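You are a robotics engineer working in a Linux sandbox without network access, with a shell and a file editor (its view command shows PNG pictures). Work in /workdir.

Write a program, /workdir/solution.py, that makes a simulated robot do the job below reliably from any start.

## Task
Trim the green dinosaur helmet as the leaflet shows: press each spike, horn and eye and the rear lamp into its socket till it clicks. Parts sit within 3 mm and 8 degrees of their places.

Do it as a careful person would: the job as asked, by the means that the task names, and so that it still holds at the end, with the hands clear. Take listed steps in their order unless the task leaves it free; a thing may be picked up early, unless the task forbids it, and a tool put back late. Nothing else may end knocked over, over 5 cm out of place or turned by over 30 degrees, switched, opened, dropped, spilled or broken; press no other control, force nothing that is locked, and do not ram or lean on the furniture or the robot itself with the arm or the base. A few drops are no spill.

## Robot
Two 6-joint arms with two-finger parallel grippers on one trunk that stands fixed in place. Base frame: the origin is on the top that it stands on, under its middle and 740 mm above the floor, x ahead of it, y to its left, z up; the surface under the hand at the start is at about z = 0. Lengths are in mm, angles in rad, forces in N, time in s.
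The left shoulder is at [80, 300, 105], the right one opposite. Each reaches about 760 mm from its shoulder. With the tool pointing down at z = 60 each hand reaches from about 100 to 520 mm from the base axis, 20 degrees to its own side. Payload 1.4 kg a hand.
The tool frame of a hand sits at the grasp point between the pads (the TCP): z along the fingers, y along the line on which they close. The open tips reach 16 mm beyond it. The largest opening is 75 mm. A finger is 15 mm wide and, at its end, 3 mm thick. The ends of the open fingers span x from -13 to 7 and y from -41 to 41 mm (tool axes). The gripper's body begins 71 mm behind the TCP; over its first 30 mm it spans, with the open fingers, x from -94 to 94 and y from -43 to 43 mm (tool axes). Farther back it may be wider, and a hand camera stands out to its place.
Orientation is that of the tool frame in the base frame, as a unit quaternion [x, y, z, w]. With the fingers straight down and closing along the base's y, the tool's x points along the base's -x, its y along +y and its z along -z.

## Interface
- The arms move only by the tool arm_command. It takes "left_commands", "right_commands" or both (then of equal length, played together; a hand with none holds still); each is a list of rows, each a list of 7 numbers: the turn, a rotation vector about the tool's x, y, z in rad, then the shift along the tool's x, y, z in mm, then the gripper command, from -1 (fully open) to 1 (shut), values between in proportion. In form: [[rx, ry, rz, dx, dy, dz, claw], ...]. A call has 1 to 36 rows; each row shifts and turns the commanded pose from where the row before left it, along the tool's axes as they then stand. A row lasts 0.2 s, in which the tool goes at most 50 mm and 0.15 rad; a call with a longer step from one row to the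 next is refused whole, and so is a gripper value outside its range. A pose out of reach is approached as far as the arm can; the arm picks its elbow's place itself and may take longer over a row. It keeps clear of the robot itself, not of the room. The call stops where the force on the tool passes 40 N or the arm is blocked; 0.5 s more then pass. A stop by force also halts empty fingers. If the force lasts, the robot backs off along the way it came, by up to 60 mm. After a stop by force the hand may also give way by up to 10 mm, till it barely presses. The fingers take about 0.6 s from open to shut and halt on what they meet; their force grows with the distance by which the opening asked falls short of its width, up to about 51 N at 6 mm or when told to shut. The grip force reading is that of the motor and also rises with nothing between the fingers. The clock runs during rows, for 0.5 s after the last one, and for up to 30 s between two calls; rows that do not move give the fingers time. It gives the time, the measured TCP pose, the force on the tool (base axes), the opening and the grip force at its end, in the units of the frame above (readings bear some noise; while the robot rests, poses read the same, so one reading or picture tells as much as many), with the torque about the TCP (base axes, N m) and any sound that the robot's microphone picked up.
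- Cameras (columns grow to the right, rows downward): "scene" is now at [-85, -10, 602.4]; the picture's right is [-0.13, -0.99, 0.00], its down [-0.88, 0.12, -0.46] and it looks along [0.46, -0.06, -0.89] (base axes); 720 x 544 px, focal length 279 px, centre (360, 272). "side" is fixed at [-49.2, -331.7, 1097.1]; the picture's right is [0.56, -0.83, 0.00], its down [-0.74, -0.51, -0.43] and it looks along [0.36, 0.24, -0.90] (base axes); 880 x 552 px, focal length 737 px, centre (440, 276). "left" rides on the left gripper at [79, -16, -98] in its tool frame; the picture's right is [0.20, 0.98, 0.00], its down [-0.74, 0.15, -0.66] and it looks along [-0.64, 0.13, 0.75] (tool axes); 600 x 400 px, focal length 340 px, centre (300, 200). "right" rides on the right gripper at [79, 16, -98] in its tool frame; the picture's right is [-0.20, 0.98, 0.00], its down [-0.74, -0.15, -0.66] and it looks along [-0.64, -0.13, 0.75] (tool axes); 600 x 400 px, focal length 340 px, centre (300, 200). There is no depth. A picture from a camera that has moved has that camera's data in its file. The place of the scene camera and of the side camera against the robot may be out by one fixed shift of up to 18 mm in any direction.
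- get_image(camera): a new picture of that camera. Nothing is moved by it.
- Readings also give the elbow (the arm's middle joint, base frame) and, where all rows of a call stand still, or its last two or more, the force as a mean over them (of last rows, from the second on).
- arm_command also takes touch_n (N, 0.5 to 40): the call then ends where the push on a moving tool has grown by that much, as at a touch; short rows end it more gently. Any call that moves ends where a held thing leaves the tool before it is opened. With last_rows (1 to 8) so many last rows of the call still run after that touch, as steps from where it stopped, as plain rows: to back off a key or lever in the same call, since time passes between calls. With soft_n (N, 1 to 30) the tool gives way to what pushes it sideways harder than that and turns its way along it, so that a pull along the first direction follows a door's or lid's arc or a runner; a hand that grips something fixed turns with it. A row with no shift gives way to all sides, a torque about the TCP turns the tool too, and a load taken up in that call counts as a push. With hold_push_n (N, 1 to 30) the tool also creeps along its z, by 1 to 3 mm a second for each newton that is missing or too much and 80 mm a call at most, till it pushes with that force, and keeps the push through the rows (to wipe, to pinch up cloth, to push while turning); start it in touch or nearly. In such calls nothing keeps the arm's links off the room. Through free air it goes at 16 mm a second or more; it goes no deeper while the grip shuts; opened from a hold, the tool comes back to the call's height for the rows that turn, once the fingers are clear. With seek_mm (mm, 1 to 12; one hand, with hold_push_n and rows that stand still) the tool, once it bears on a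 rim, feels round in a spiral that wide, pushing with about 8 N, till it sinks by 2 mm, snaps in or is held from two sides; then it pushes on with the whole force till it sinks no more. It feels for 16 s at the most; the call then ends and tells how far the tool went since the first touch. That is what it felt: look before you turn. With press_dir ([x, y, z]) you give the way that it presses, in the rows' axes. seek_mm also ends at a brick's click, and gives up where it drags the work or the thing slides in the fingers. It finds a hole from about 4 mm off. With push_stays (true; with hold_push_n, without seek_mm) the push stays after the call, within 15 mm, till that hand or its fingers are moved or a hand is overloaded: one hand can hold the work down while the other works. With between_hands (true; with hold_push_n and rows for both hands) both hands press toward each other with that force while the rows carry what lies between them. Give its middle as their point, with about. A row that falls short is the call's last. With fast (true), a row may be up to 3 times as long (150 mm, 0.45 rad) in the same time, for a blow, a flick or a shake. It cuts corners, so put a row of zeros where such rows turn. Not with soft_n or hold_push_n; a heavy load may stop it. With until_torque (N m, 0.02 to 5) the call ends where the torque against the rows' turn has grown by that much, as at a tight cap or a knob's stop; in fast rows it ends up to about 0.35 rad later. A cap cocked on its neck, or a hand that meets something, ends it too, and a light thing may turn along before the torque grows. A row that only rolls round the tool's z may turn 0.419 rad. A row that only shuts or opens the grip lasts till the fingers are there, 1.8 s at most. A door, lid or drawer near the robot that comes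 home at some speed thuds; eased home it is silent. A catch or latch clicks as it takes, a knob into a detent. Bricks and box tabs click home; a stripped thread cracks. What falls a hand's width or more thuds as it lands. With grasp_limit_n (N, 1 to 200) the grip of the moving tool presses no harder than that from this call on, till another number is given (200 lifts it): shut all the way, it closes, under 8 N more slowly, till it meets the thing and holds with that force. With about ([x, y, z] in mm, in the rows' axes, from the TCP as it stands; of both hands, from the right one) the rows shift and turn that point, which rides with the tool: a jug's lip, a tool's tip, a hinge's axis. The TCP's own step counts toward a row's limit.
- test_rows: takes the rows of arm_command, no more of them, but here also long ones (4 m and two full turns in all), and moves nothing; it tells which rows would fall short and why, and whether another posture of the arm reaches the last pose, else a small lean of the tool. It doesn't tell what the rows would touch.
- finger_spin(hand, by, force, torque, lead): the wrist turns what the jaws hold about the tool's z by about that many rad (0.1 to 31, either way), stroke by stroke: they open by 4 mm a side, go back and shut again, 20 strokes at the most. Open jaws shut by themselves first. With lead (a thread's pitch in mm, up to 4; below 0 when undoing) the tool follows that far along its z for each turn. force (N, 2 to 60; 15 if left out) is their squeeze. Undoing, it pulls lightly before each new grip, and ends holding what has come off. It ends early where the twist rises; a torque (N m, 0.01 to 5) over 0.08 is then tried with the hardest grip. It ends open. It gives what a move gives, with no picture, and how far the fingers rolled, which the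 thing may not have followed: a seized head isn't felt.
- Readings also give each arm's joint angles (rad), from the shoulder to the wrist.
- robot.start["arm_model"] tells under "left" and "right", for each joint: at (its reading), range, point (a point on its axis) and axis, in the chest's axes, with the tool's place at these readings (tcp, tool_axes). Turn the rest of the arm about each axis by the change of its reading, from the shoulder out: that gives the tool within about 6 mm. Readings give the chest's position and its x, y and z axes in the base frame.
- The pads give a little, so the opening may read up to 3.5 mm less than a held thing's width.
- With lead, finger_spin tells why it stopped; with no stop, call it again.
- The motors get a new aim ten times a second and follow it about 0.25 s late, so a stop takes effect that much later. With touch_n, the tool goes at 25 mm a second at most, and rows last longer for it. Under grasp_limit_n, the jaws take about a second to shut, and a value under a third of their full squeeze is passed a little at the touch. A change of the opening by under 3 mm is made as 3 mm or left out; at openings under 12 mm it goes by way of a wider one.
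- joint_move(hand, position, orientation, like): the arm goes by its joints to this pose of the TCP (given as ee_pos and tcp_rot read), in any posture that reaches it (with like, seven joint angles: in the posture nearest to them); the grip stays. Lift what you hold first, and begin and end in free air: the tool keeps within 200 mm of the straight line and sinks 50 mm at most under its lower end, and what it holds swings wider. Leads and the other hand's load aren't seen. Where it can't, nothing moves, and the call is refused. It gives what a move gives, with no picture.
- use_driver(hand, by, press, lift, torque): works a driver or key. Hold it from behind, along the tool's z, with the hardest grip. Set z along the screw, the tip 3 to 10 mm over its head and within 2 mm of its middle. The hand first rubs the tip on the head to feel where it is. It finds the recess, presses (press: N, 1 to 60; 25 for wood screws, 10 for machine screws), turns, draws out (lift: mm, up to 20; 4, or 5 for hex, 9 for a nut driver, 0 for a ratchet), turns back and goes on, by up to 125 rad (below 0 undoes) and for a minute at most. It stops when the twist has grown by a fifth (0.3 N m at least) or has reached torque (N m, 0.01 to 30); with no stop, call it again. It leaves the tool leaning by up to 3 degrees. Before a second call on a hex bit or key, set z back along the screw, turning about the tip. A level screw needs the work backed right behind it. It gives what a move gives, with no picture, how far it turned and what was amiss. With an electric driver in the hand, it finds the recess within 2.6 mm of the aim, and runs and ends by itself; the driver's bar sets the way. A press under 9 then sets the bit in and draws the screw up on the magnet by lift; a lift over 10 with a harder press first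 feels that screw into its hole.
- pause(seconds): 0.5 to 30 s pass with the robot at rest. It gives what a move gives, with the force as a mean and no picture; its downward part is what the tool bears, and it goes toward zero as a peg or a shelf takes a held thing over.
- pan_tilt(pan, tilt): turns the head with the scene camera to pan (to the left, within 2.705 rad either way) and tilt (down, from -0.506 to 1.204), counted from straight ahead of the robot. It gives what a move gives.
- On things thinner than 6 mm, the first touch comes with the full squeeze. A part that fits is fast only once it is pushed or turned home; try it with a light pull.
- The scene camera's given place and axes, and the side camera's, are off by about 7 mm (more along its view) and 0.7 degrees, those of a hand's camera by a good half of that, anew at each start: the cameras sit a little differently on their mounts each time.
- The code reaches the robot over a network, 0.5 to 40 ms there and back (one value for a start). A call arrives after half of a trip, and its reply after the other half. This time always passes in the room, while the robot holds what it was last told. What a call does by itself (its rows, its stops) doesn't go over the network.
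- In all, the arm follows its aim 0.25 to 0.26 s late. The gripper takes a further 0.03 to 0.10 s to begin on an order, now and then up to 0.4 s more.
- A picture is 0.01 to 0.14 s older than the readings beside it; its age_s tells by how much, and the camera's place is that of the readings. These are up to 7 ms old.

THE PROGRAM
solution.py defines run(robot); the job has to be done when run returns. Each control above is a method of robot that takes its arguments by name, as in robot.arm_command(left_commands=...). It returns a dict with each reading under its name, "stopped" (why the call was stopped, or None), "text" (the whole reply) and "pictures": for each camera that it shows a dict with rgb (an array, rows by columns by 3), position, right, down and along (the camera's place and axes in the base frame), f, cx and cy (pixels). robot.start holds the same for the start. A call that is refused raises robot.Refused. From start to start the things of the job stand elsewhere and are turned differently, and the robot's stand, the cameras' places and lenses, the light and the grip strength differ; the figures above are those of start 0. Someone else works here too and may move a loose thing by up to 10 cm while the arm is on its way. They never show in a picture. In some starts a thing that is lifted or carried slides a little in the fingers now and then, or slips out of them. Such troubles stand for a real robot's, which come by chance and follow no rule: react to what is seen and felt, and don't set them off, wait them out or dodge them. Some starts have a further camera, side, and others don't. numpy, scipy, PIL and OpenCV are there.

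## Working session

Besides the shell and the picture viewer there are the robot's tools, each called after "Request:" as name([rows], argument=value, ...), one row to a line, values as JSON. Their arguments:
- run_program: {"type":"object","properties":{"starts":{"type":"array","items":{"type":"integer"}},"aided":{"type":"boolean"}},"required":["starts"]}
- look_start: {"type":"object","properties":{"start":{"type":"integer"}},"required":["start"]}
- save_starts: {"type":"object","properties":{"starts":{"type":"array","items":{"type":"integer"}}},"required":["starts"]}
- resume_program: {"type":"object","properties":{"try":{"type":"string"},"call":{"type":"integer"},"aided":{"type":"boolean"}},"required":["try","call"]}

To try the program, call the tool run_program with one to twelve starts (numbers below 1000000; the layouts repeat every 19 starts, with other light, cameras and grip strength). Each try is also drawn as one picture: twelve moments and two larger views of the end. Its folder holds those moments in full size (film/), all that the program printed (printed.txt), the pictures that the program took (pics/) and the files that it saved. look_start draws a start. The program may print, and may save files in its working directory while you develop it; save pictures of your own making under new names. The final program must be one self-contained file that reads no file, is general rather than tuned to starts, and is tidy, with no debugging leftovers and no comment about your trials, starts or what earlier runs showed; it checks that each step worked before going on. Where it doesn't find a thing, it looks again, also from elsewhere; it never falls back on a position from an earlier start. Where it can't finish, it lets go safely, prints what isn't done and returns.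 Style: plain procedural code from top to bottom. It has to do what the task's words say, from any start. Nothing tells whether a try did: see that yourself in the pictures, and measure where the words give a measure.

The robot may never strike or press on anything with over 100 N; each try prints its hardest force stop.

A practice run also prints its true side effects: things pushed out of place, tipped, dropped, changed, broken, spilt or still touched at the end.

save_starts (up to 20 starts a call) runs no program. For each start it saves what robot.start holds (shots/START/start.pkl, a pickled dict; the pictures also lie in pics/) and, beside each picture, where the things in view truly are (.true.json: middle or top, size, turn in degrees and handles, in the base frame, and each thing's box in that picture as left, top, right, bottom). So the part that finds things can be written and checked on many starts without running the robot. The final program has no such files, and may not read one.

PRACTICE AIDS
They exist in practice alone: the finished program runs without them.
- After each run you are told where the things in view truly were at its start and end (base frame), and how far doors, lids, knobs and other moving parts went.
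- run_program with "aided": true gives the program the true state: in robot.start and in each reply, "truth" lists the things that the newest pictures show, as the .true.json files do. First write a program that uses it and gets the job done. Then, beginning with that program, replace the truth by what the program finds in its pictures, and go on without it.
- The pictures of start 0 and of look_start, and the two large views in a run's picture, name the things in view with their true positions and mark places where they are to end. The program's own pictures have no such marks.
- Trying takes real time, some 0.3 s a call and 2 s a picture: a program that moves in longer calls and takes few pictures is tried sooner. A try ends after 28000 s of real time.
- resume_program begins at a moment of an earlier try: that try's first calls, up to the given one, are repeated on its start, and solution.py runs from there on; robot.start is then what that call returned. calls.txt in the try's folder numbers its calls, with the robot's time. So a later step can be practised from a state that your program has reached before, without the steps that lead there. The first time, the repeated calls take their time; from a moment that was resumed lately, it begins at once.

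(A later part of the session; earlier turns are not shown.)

```bash
cd /workdir; cat src/s4_motion.py src/s91_parts.py
```

```text
# ---------------------------------------------------------------- the arms as they truly stand
# arm.q is the reading and arm.aim what the motors were told. arm.errors holds the joints' offsets, the step of the
# camera on its mount, the joints' sag and the step of the arm's foot. A close picture may shift arm.base further,
# which then holds until the arm travels on. A joint comes to rest short of its aim by arm.droop, and by arm.drag
# against the way that it last went; both are learnt from every free move.

PARK = np.array([-0.6, -0.35, 1.55, 1.0, np.pi / 2, 0.0])
USUAL_DRAG = np.radians([0.23, 0.53, 0.5, 0.42, 0.35, 0.35])
ERRORS_USUAL = np.r_[np.zeros(12), 0, 0.0006, 0.002, 0.011, 0.008, 0, np.zeros(6)]
ERRORS_SPREAD = np.r_[0.012, [0.025] * 2, [0.035] * 3, [0.0035] * 3, 4, 3, 5, 1e-6, 0.0004, 0.001, [0.004] * 3,
                      [0.005] * 3, 7, 5, 4]
ROOM, HEADROOM = 16.0, 42.0


def new_arm(name, reply):
    arm = Record(name=name, side=SIDES[name], base=mounted(SIDES[name]).base, aim=None, claw=-1.0, way_up=EZ,
                 errors=ERRORS_USUAL, errors_cov=np.diag(ERRORS_SPREAD ** 2), sights=[], held=None, sees_held=False,
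                 droop=np.zeros(6), drag=USUAL_DRAG, aim_is_sure=False, refused=np.zeros((0, 6)))
    take_reading(arm, reply)
    return arm


def take_reading(arm, reply):
    """The tool's pose reads more steadily than the joints do, so it is used to sharpen them."""
    q, chain = np.delete(np.array(reply[arm.name + '_joint angles'], float), 2), mounted(arm.side)
    read = pose(Rotation.from_quat(reply[arm.name + '_tcp_rot']).as_matrix(), reply[arm.name + '_ee_pos'])
    scale = np.repeat((1.0, 0.01), 3)
    slopes = np.r_[scale[:, None] * jacobian(chain, q), np.eye(6)]
    arm.q = q + np.linalg.pinv(slopes)[:, :6] @ (scale * step_between(forward(chain, q)[0], read))
    arm.opening = reply[arm.name + '_grip_width']


def gravity_torques(side, q):
    """Rough torque of the arm's own weight about each joint, in N m."""
    T, links = forward(mounted(side), q)
    shoulder, elbow, bend, wrist = np.moveaxis(links, -2, 0)
    masses = [(1.3, (shoulder + elbow) / 2), (1.3, (elbow + bend) / 2), (0.7, (bend + wrist) / 2),
              (0.7, apply(T, (-40, 0, -100)))]
    swing = rot(EZ, -side * q[..., 0])
    lean_axis = side * (swing @ rot(EY, q[..., 1:4].sum(-1) - np.pi))[..., 0]
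    joints = [(shoulder, swing[..., 1], 0), (elbow, swing[..., 1], 1), (bend, swing[..., 1], 2),
              (wrist, lean_axis, 3), (wrist, -side * T[..., :3, 2], 3)]
    torques = [sum(0.00981 * mass * (np.cross(middle - point, -EZ) * axis).sum(-1) for mass, middle in masses[first:])
               for point, axis, first in joints]
    return np.stack([0 * torques[0]] + torques, -1)


def joint_errors(side, q, errors):
    return errors[..., :6] + errors[..., 12:18] * gravity_torques(side, q)


def calibrated_base(side, errors):
    return nudged(mounted(side).base, errors[..., 18:])


def true_joints(arm):
    return arm.q + joint_errors(arm.side, arm.q, arm.errors)


def tool_pose(arm):
    return forward(arm, true_joints(arm))[0]


def readings_for(arm, q):
    return q - joint_errors(arm.side, q - arm.errors[:6], arm.errors)


def joint_margin(arm, q):
    q = readings_for(arm, q)
    return np.nan_to_num(np.minimum(q - JOINT_LOW, JOINT_HIGH - q).min(-1), nan=-1.0)


def joints_for(arm, T):
    """True joint angles for a tool pose, kept within the joints' ranges."""
    q = inverse(arm, T)
    errors = q - readings_for(arm, q)
    return np.clip(q, JOINT_LOW + errors + 0.025, JOINT_HIGH + errors - 0.025)


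def tool_balls(arm):
    """The balls of the hand as it is now, with what it holds."""
    balls = hand_balls(arm.side, arm.opening)
    if arm.held is None:
        return balls
    points = apply(arm.in_hand, arm.held.kind.probes)
    return np.r_[balls, np.c_[points, np.full(len(points), 1.0)]]


# ---------------------------------------------------------------- moving

def note(cell, reply):
    for arm in cell.arms:
        take_reading(arm, reply)
    cell.clicked = cell.clicked or 'snap' in reply['text'] or 'click' in reply['text']
    return reply


def call(cell, control, **arguments):
    try:
        return note(cell, getattr(cell.robot, control)(**arguments))
    except cell.robot.Refused as refusal:
        raise Setback(f'{control} was refused: {refusal}') from None


def within_range(aims):
    return np.clip(aims, JOINT_LOW + 0.015, JOINT_HIGH - 0.015)


def take_up(cell, arm):
    """If the motors' aim is not known, aim at where the arm is. Close to its own body the robot may refuse that."""
    if arm.aim is not None:
        return
    arm.aim, arm.aim_is_sure = within_range(arm.q + arm.droop), True
    T = forward(mounted(arm.side), arm.aim)[0]
    try:
        call(cell, 'joint_move', hand=arm.name, position=T[:3, 3].tolist(), like=np.insert(arm.aim, 2, 0).tolist(),
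             orientation=Rotation.from_matrix(T[:3, :3]).as_quat().tolist())
    except Setback:
        arm.aim_is_sure = False


def rows_through(arm, aims):
    poses = forward(mounted(arm.side), aims)[0]
    steps = inv(poses[:-1]) @ poses[1:]
    return np.c_[rotvec(steps[:, :3, :3]), steps[:, :3, 3], np.full(len(steps), arm.claw)]


def send(cell, arm, aims):
    """Lead the motors through these joint aims, one a row; a step that is too long for a row is split."""
    take_up(cell, arm)
    aims = np.r_[[arm.aim], within_range(aims)]
    while True:
        rows = rows_through(arm, aims)
        long = np.flatnonzero((norm(rows[:, :3]) > 0.147) | (norm(rows[:, 3:6]) > 49))
        if not len(long):
            break
        aims = np.insert(aims, long + 1, (aims[long] + aims[long + 1]) / 2, axis=0)
    arm.aim = None
    for first in range(0, len(rows), 36):
        reply = call(cell, 'arm_command', **{arm.name + '_commands': rows[first:first + 36].tolist()})
        if reply['stopped']:
            raise Setback(f'the {arm.name} arm was stopped: {reply["stopped"]}')
        if 'out of reach' in reply['text']:
            arm.refused = np.r_[arm.refused, [true_joints(arm)]]
            raise Setback(f'the {arm.name} arm fell short')
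    arm.aim = aims[-1] if arm.aim_is_sure else None


def check_reach(cell, arm, path):
    """Ask the robot whether it would follow a path; it keeps clear of its own body by rules of its own."""
    take_up(cell, arm)
    path = path[np.unique(np.linspace(len(path) - 1, 0, 36).astype(int))]
    rows = rows_through(arm, np.r_[[arm.aim], within_range(readings_for(arm, path) + arm.droop)])
    try:
        short = re.search(r'short: row (\d+)', cell.robot.test_rows(**{arm.name + '_commands': rows.tolist()})['text'])
    except cell.robot.Refused:
        return
    if short and arm.aim_is_sure:
        arm.refused = np.r_[arm.refused, [path[int(short[1]) - 1]]]
        raise Setback(f'the {arm.name} arm would fall short')


def in_rows(arm, path, pace):
    """Thin a dense joint path out to one point a row, with at most the given steps and gentle ends."""
    poses = forward(arm, path)[0]
    moves = step_between(poses[:-1], poses[1:])
    lengths = np.maximum(norm(moves[:, 3:]), 350 * norm(moves[:, :3])) + 1e-9
    along = np.r_[0, np.cumsum(lengths)]
    pace = np.broadcast_to(pace, along.shape).copy()
    pace[[0, -1]] = np.minimum(pace[[0, -1]], 6.0)
    pace = np.sqrt((pace ** 2 + 30 * abs(along[:, None] - along)).min(1))
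    rows = np.r_[0, np.cumsum(lengths * 2 / (pace[:-1] + pace[1:]))]
    marks = np.linspace(0, rows[-1], int(rows[-1]) + 2)[1:]
    return np.stack([np.interp(marks, rows, joint) for joint in path.T], 1)


def follow(cell, arm, path, pace, free=True):
    """Move through true joint angles, leading each joint by as much as its friction holds it back."""
    take_up(cell, arm)
    pace = np.broadcast_to(pace, len(path))
    goals = in_rows(arm, np.r_[[arm.q], readings_for(arm, path)], np.r_[pace[0], pace])
    aims, reached, ways, strain = [arm.aim], arm.q, np.zeros(6), arm.aim - arm.q - arm.droop
    for goal in goals:
        moving = abs(goal - reached) * JOINT_LEVERS > 0.35
        ways, reached = np.where(moving, np.sign(goal - reached), ways), np.where(moving, goal, reached)
        drag = np.clip(ways * strain, arm.drag, arm.drag + 0.006 * (len(goals) == 1))
        aims.append(np.where(moving, goal + arm.droop + ways * drag, aims[-1]))
    send(cell, arm, aims[1:])
    if free and norm((reached - arm.q) * JOINT_LEVERS) > 18:
        arm.aim = None
        raise Setback(f'something holds the {arm.name} arm back')
    if free and arm.aim is not None:
        surprise = np.clip(ways * (arm.aim - arm.q - arm.droop) - arm.drag, -0.01, 0.01) * abs(ways)
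        surprise = np.where(ways * (reached - arm.q) > 0, np.maximum(surprise, 0), surprise)
        arm.droop, arm.drag = arm.droop + 0.22 * ways * surprise, np.maximum(arm.drag + 0.05 * surprise, 0.002)


def joint_line(a, b):
    return np.linspace(a, b, int(norm((b - a) * JOINT_LEVERS) / 10) + 2)[1:]


def height_of(arm, q, balls):
    return clearance(*arm_balls(arm, q, balls), [], far=200.0)


def way_out(arm, T, up, balls, obstacles):
    """Joint path from a pose straight along up till there is room all round, and for unknown parts below."""
    path = joints_for(arm, shifted(T, np.arange(0, 100, 4.0)[:, None] * up))
    path = path[np.cumsum(~(path[:, 2] > min(path[0, 2] - 0.01, 0.6))) == 0]
    if not len(path):
        raise Setback('a pose is out of reach')
    gaps = gaps_apart(arm, path, balls, grouped(arm, path[:1], balls, obstacles, ROOM), ROOM + 4)
    usable = np.cumsum((gaps < np.minimum(gaps[0] - 3.0, 3.0)).any(1)) == 0
    room = 4 * np.minimum(gaps[:, 0], HEADROOM + ROOM + 4) - (np.maximum(ROOM + 4 - gaps, 0) ** 2).sum(1)
    return path[:np.argmax(room - 1e3 * ~usable) + 1]


def way_between(cell, arm, start, goal, balls, obstacles):
    """Short joint path between two postures, by way of raised and random ones.

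    Where an end lies close to an obstacle, the path may be as close to that one, but only near that end.
    """
    ends = np.array([start, goal])
    groups = grouped(arm, ends, balls, obstacles, ROOM + 2)
    headroom = np.r_[HEADROOM, np.zeros(len(groups) + 1)]
    at_ends = gaps_apart(arm, ends, balls, groups, ROOM + 2) - 1.5

    def is_free(q, need):
        leave = 0.06 * norm((q[:, None] - ends) * JOINT_LEVERS)[..., None] * (headroom == 0)
        needed = np.minimum(need + headroom, (at_ends + leave).min(1))
        return (gaps_apart(arm, q, balls, groups, ROOM + 2) >= needed).all(1)

    raised = joints_for(arm, shifted(forward(arm, ends)[0][:, None], np.array([40, 90, 160, 250])[:, None] * EZ))
    folded = [np.r_[end[0], lift, PARK[2:4], end[4:]]
              for end in (start, (start + goal) / 2, goal) for lift in (-0.35, 0.1)]
    nodes = np.r_[ends, raised.reshape(-1, 6), folded]
    for extra, need in ((0, ROOM), (40, ROOM), (60, 11.0), (120, 7.0)):
        between = start + np.clip(cell.random.uniform(-0.3, 1.3, (extra, 1)), 0, 1) * (goal - start)
        scatter = cell.random.normal((0, -0.2, 0, -0.1, 0, 0), 0.3, (extra, 6)) * cell.random.uniform(0.3, 1.2, (extra, 1))
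        nodes = np.r_[nodes, between + scatter]
        nodes = nodes[(joint_margin(arm, nodes) > 0.025) | (np.arange(len(nodes)) < 2)]
        nodes = nodes[is_free(nodes, need)]
        lengths = norm((nodes[:, None] - nodes) * JOINT_LEVERS) + 30
        checked = set()
        for _ in range(150):
            previous = shortest_path(lengths, indices=0, return_predecessors=True)[1]
            if previous[1] < 0:
                break
            stops = [1]
            while stops[0] != 0:
                stops.insert(0, previous[stops[0]])
            for a, b in set(zip(stops, stops[1:])) - checked:
                checked.add((a, b))
                if not is_free(joint_line(nodes[a], nodes[b]), need).all():
                    lengths[a, b] = lengths[b, a] = np.inf
            if all(np.isfinite(lengths[a, b]) for a, b in zip(stops, stops[1:])):
                return np.vstack([joint_line(nodes[a], nodes[b]) for a, b in zip(stops, stops[1:])])
    raise Setback(f'no free way for the {arm.name} arm')


def obstacles_for(cell, arm):
    other = other_arm(cell, arm)
    return guarded(cell, surroundings(cell, arm.held), 3.0) + [arm_body(other, true_joints(other), 35.0)]


def travel(cell, arm, goal, up=EZ, opening=None, onward=0.0):
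    """Move to a tool pose round all obstacles, leaving along arm.way_up and arriving against up.

    The arm has to be able to go onward from there by that much.
    """
    obstacles, balls = obstacles_for(cell, arm), tool_balls(arm)
    if opening is not None:
        balls = np.r_[balls, hand_balls(arm.side, opening)[:2 * len(FINGER_BALLS)]]
    leaving = way_out(arm, tool_pose(arm), arm.way_up, balls, obstacles)
    if len(leaving) > 1:
        follow(cell, arm, leaving, np.clip(1.3 * arm_clearance(arm, leaving, balls, obstacles), 9.0, 30.0))
    arm.base = calibrated_base(arm.side, arm.errors)
    arriving = way_out(arm, goal, up, balls, obstacles)[::-1]
    path = np.r_[way_between(cell, arm, true_joints(arm), arriving[0], balls, obstacles), arriving]
    check_reach(cell, arm, np.r_[path, [joints_for(arm, shifted(goal, -onward * up))]])
    arm.way_up, arm.claw = up, arm.claw if opening is None else claw_for(opening)
    follow(cell, arm, path, np.clip(1.3 * arm_clearance(arm, path, balls, obstacles), 9.0, 42.0))


def park(cell, arm):
    if norm((true_joints(arm) - PARK) * JOINT_LEVERS) > 60:
        travel(cell, arm, forward(arm, PARK)[0])


def claw_for(opening):
    return float(np.clip(1 - opening / 37.5, -1, 1))


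def set_opening(cell, arm, opening):
    arm.claw = claw_for(opening)
    take_up(cell, arm)
    send(cell, arm, [arm.aim])


# ---------------------------------------------------------------- finding the parts

RESTING_SPREAD = spread((0.035, 0.035, 0.14), (3.5, 3.5, 0.8))


def floor_under(cell, place):
    """Height of what a thing at that place would rest on."""
    for thing in cell.trays + [cell.jig]:
        reach = thing.shape[0].points.max(0)
        if (abs(apply(inv(thing.T), place)[:2]) < reach[:2]).all():
            return reach[2]
    return 0.0


def attitudes(cell, kind, view, pixel):
    """For each way in which a part of that kind may rest where the picture shows it, its poses."""
    groups = []
    for R in kind.rests:
        upright = abs(R[2, 2]) > 0.99
        yaws = [0.0] * 2 if upright and kind.round else np.arange(10 if upright else 20) * np.pi / 10
        height = resting(kind, R, np.zeros(3))[2] @ (0, 0, 0.4 * kind.height, 1)
        floor = floor_under(cell, on_level(view, pixel, height + 9))
        place = on_level(view, pixel, floor + height) - height * EZ
        groups.append([resting(kind, rot(EZ, yaw) @ R, place) for yaw in yaws])
    place = on_level(view, pixel, TRAY_TOP + 0.4 * kind.height)
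    for hole in np.vstack([apply(tray.T, TRAY_HOLES) for tray in cell.trays]):
        if norm((hole - place)[:2]) < 20:
            groups.append([pose(rot(EZ, yaw), hole) for yaw in np.arange(1 if kind.round else 10) * np.pi / 10])
    return groups


def weigh(cell, guess, views):
    """Fit a guess to several pictures in turn; its score tells how well it explains them."""
    scores, counts = [0.0], [1e-6]
    for view in views:
        found = fit(view, guess, cell.random, 200)
        if found.count > 15:
            miss = step_between(guess.T, found.T)
            surprise = miss @ np.linalg.solve(joint_spread(view, guess.T, guess.cov), miss)
            if found.score > 0.3:
                adopt(view, guess, found, camera=False)
            scores.append(found.score - 0.004 * surprise)
            counts.append(found.count)
    guess.score = np.average(scores, weights=counts)
    return guess


def merit(guess):
    """Above zero where a guess fits well enough; a horn's outline is the easiest to find by chance."""
    return guess.score - (0.66 if guess.kind is HORN else 0.5)


def first_guess(cell, kind, view, T, part):
    guess, cov = body(kind.shape, T, RESTING_SPREAD, kind=kind, stands_for=part), spread((0.02, 0.02, 0.14), (5, 5, 0.8))
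    found, guess.score = coarse_fit(view, guess, T, joint_spread(view, T, cov), cell.random, 100)
    guess.T = pose(rot(EZ, step_between(T, found)[2]) @ T[:3, :3], on_level(view, project(view, found[:3, 3]), T[2, 3]))
    return guess


def examine(cell, kinds, views, pixel, part=None):
    """The best guess for what shows at that pixel of the first view."""
    guesses = []
    for kind in kinds:
        for poses in attitudes(cell, kind, views[0], pixel):
            group = sorted((first_guess(cell, kind, views[0], T, part) for T in poses), key=lambda guess: -guess.score)
            guesses += [weigh(cell, guess, views) for guess in group[:2 if kind.round else 3]]
    return max(guesses, key=merit)


def presence(cell, view, tint):
    """For each pixel, how much of a small part's area round it has the tint."""
    layer = tinted(view, tint) * (1 - cv2.dilate(footprint(view, cell.leaflet), window(view, 10)))
    if tint == 'pale':
        layer *= 1 - 0.75 * np.float32(cv2.dilate(footprint(view, cell.jig), window(view, 8)))
    return cv2.blur(cv2.blur(layer, window(view, 13).shape), window(view, 13).shape)


def leads(cell, views, tint):
    """Places where a part of that tint may be, the likeliest first, each with the view and pixel that show it."""
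    found, layers = [], [presence(cell, view, tint) for view in views]
    for view, layer in zip(views, layers):
        pixels = np.argwhere((layer > 0.15) & (layer == cv2.dilate(layer, window(view, 22))))[:, ::-1]
        pixels = pixels[np.unique(pixels // 12, axis=0, return_index=True)[1]]
        for pixel in pixels[~covered(view, on_level(view, pixels, 26.0), by_parts=False)]:
            place = on_level(view, pixel, 16 + floor_under(cell, on_level(view, pixel, 34.0)))
            if (place > TABLE_SPOTS[0] - 40)[:2].all() and (place < TABLE_SPOTS[-1] + 40)[:2].all():
                found.append(Record(view=view, pixel=pixel, place=place))
    if not found:
        return []
    places, votes, weights = np.array([lead.place for lead in found]), 0.0, 0.5
    for view, layer in zip(views, layers):
        weight = ~covered(view, places + 6 * EZ, by_parts=False) / np.maximum(norm(places - view.C[:3, 3]) / 400, 1) ** 2
        votes += weight * sample(cv2.dilate(layer, window(view, 12)), project(view, places))
        weights += weight
    return [found[k] for k in np.argsort(-votes / weights) if votes[k] > 0.1 * weights[k]]


def lost_parts(cell, tint=None):
    return [part for part in cell.parts if part.T is None and tint in (None, part.kind.tint)]


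def middle_of(part):
    return apply(part.T, (0, 0, 0.4 * part.kind.height))


def accounted_for(cell, lead):
    known = [part for part in cell.parts if part.T is not None]
    return hidden(lead.view.C[:3, 3], on_level(lead.view, lead.pixel[None], 0.0), known, 3.0)[0]


def spot_parts(cell, views, patience):
    """Follow up the leads in these views until no part is missing."""
    for tint in dict.fromkeys(part.kind.tint for part in lost_parts(cell)):
        kinds, tried, found = [kind for kind in KINDS if kind.tint == tint], [], leads(cell, views, tint)
        for lead in found:
            if not lost_parts(cell, tint) or len(tried) >= patience:
                break
            if any(norm(lead.place - place) < 16 for place in tried) or accounted_for(cell, lead):
                continue
            tried.append(lead.place)
            lead = min((other for other in found if norm(other.place - lead.place) < 12),
                       key=lambda other: norm(other.place - other.view.C[:3, 3]))
            others = [view for view in views if view is not lead.view and not covered(view, lead.place[None] + 6 * EZ)[0]]
            others.sort(key=lambda view: norm(lead.place - view.C[:3, 3]))
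            guess = examine(cell, kinds, [lead.view] + others[:2], lead.pixel)
            apart = all(norm(middle_of(guess) - middle_of(part)) > 14 for part in cell.parts if part.T is not None)
            for part in [part for part in lost_parts(cell) if part.kind is guess.kind][:1]:
                if merit(guess) > 0 and apart:
                    part.T, part.cov, part.checked = guess.T, guess.cov, False
            for view in [lead.view] + others[:2]:
                view.layers.clear()


def look_at(cell, target, direction, distance):
    """A picture of that place from about that direction, by the arm on its side unless that has a poor view."""
    first = cell.arms[int(target[1] < cell.helmet.T[1, 3] / 2)]
    free = [arm for arm in (first, other_arm(cell, first)) if arm.held is None]
    for limit, arm in itertools.product((2.6, np.inf), free):
        park(cell, other_arm(cell, arm))
        goal, cost = viewpoint(cell, arm, target, direction, distance, 18.0 if distance < 250 else 60.0)
        if cost < limit:
            travel(cell, arm, goal, opening=60.0)
            return look(cell, arm)
    raise Setback('a place is out of sight of both hands')


def search(cell, wanted, views=(), near=None):
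    """Look over the table, always where the most is left unseen, until the wanted parts are found."""
    spots = TABLE_SPOTS[::3] + 24 * EZ
    reach = np.min([norm(spots - arm.base[:3, 3]) for arm in cell.arms], 0)
    unseen = (clearance(spots[:, None], 0.0, cell.fixtures) > 2) * np.clip((640 - reach) / 100, 0, 1)
    if near is not None:
        unseen *= 1 + 15 * np.exp(-(norm(spots[:, :2] - near[:2]) / 120) ** 2)
    around, fresh = norm(spots[:, None] - spots) < 110, []
    for _ in range(24):
        if all(part.T is not None for part in wanted):
            return
        for view in views:
            unseen *= np.where(covered(view, spots - 10 * EZ) | (norm(spots - view.C[:3, 3]) > 480), 1.0, 0.3)
        best = np.argmax((around @ unseen) * (unseen > 0))
        unseen[around[best]] *= 0.6
        try:
            views = [look_at(cell, spots[best], EZ + cell.random.normal(0, 0.2, 3), 290.0)]
        except Setback:
            views, unseen = [], unseen * (norm(spots - spots[best]) > 50)
            continue
        fresh = fresh[-5:] + views
        spot_parts(cell, fresh, 4)


def inspect(cell, part):
    """Make sure of a part's attitude from two close views; if it isn't there, it is lost."""
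    target, turn = middle_of(part), cell.random.uniform(0, 2 * np.pi)
    views = [look_at(cell, target, rot(EZ, turn) @ direction, 205.0) for direction in ((0.25, 0, 1), (-0.6, 0.6, 1))]
    kinds = [kind for kind in KINDS if kind.tint == part.kind.tint]
    unmoved = weigh(cell, body(part.shape, part.T, RESTING_SPREAD, kind=part.kind, stands_for=part), views)
    guess = max(examine(cell, kinds, views, project(views[0], target), part), unmoved, key=merit)
    if merit(guess) < -0.03 or guess.kind is not part.kind:
        lose(part)
        spot_parts(cell, views, 3)
        raise Setback(f'the {part.kind.name} is not where it was')
    part.T, part.cov, part.checked = guess.T, guess.cov, True
    for other in cell.parts:
        if other is not part and other.T is not None and other.socket is None and norm(middle_of(other) - target) < 80:
            other.cov = RESTING_SPREAD
            weigh(cell, other, views)


def lose(part):
    part.T, part.last_place, part.checked = None, part.T[:3, 3], False


def check_helmet(cell):
    """Follow the helmet, with its trim, if it has been shifted or turned; gives whether it is still to be found."""
    helmet = cell.helmet
    guesses = [body(HELMET, helmet.T, spread((0.01, 0.01, 0.04), (4, 4, 1)) * doubt ** 2, stands_for=helmet)
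               for doubt in (1, 3, 6, 6)]
    for direction in ((-0.3, 0, 1), (-0.6, 0.5, 1), (-0.6, -0.5, 1)):
        view = look_at(cell, helmet.T[:3, 3] + 190 * EZ, direction, 250.0)
        found = max((fit(view, guess, cell.random, 1500) for guess in guesses), key=lambda found: found.score)
        if found.score > 0.42:
            sockets = np.array([T[:3, 3] for _, T in STEPS])
            if norm(apply(found.T, sockets) - apply(helmet.T, sockets)).max() > 6:
                helmet.T = found.T
                for part in cell.parts:
                    part.T = part.T if part.socket is None else seat_of(cell, part.socket)
            return True
    return False


def survey(cell):
    """Calibrate the arms and find the fixtures, the trays' holes and all parts."""
    raise_arms(cell)
    find_fixtures(cell)
    views = [view_of(cell, shot) for shot in study_cell(cell)]
    refit_leaflet(cell, views)
    spot_parts(cell, views, 14)
    for tray in cell.trays:
        find_holes(cell, tray, views)
    search(cell, cell.parts, views)
```

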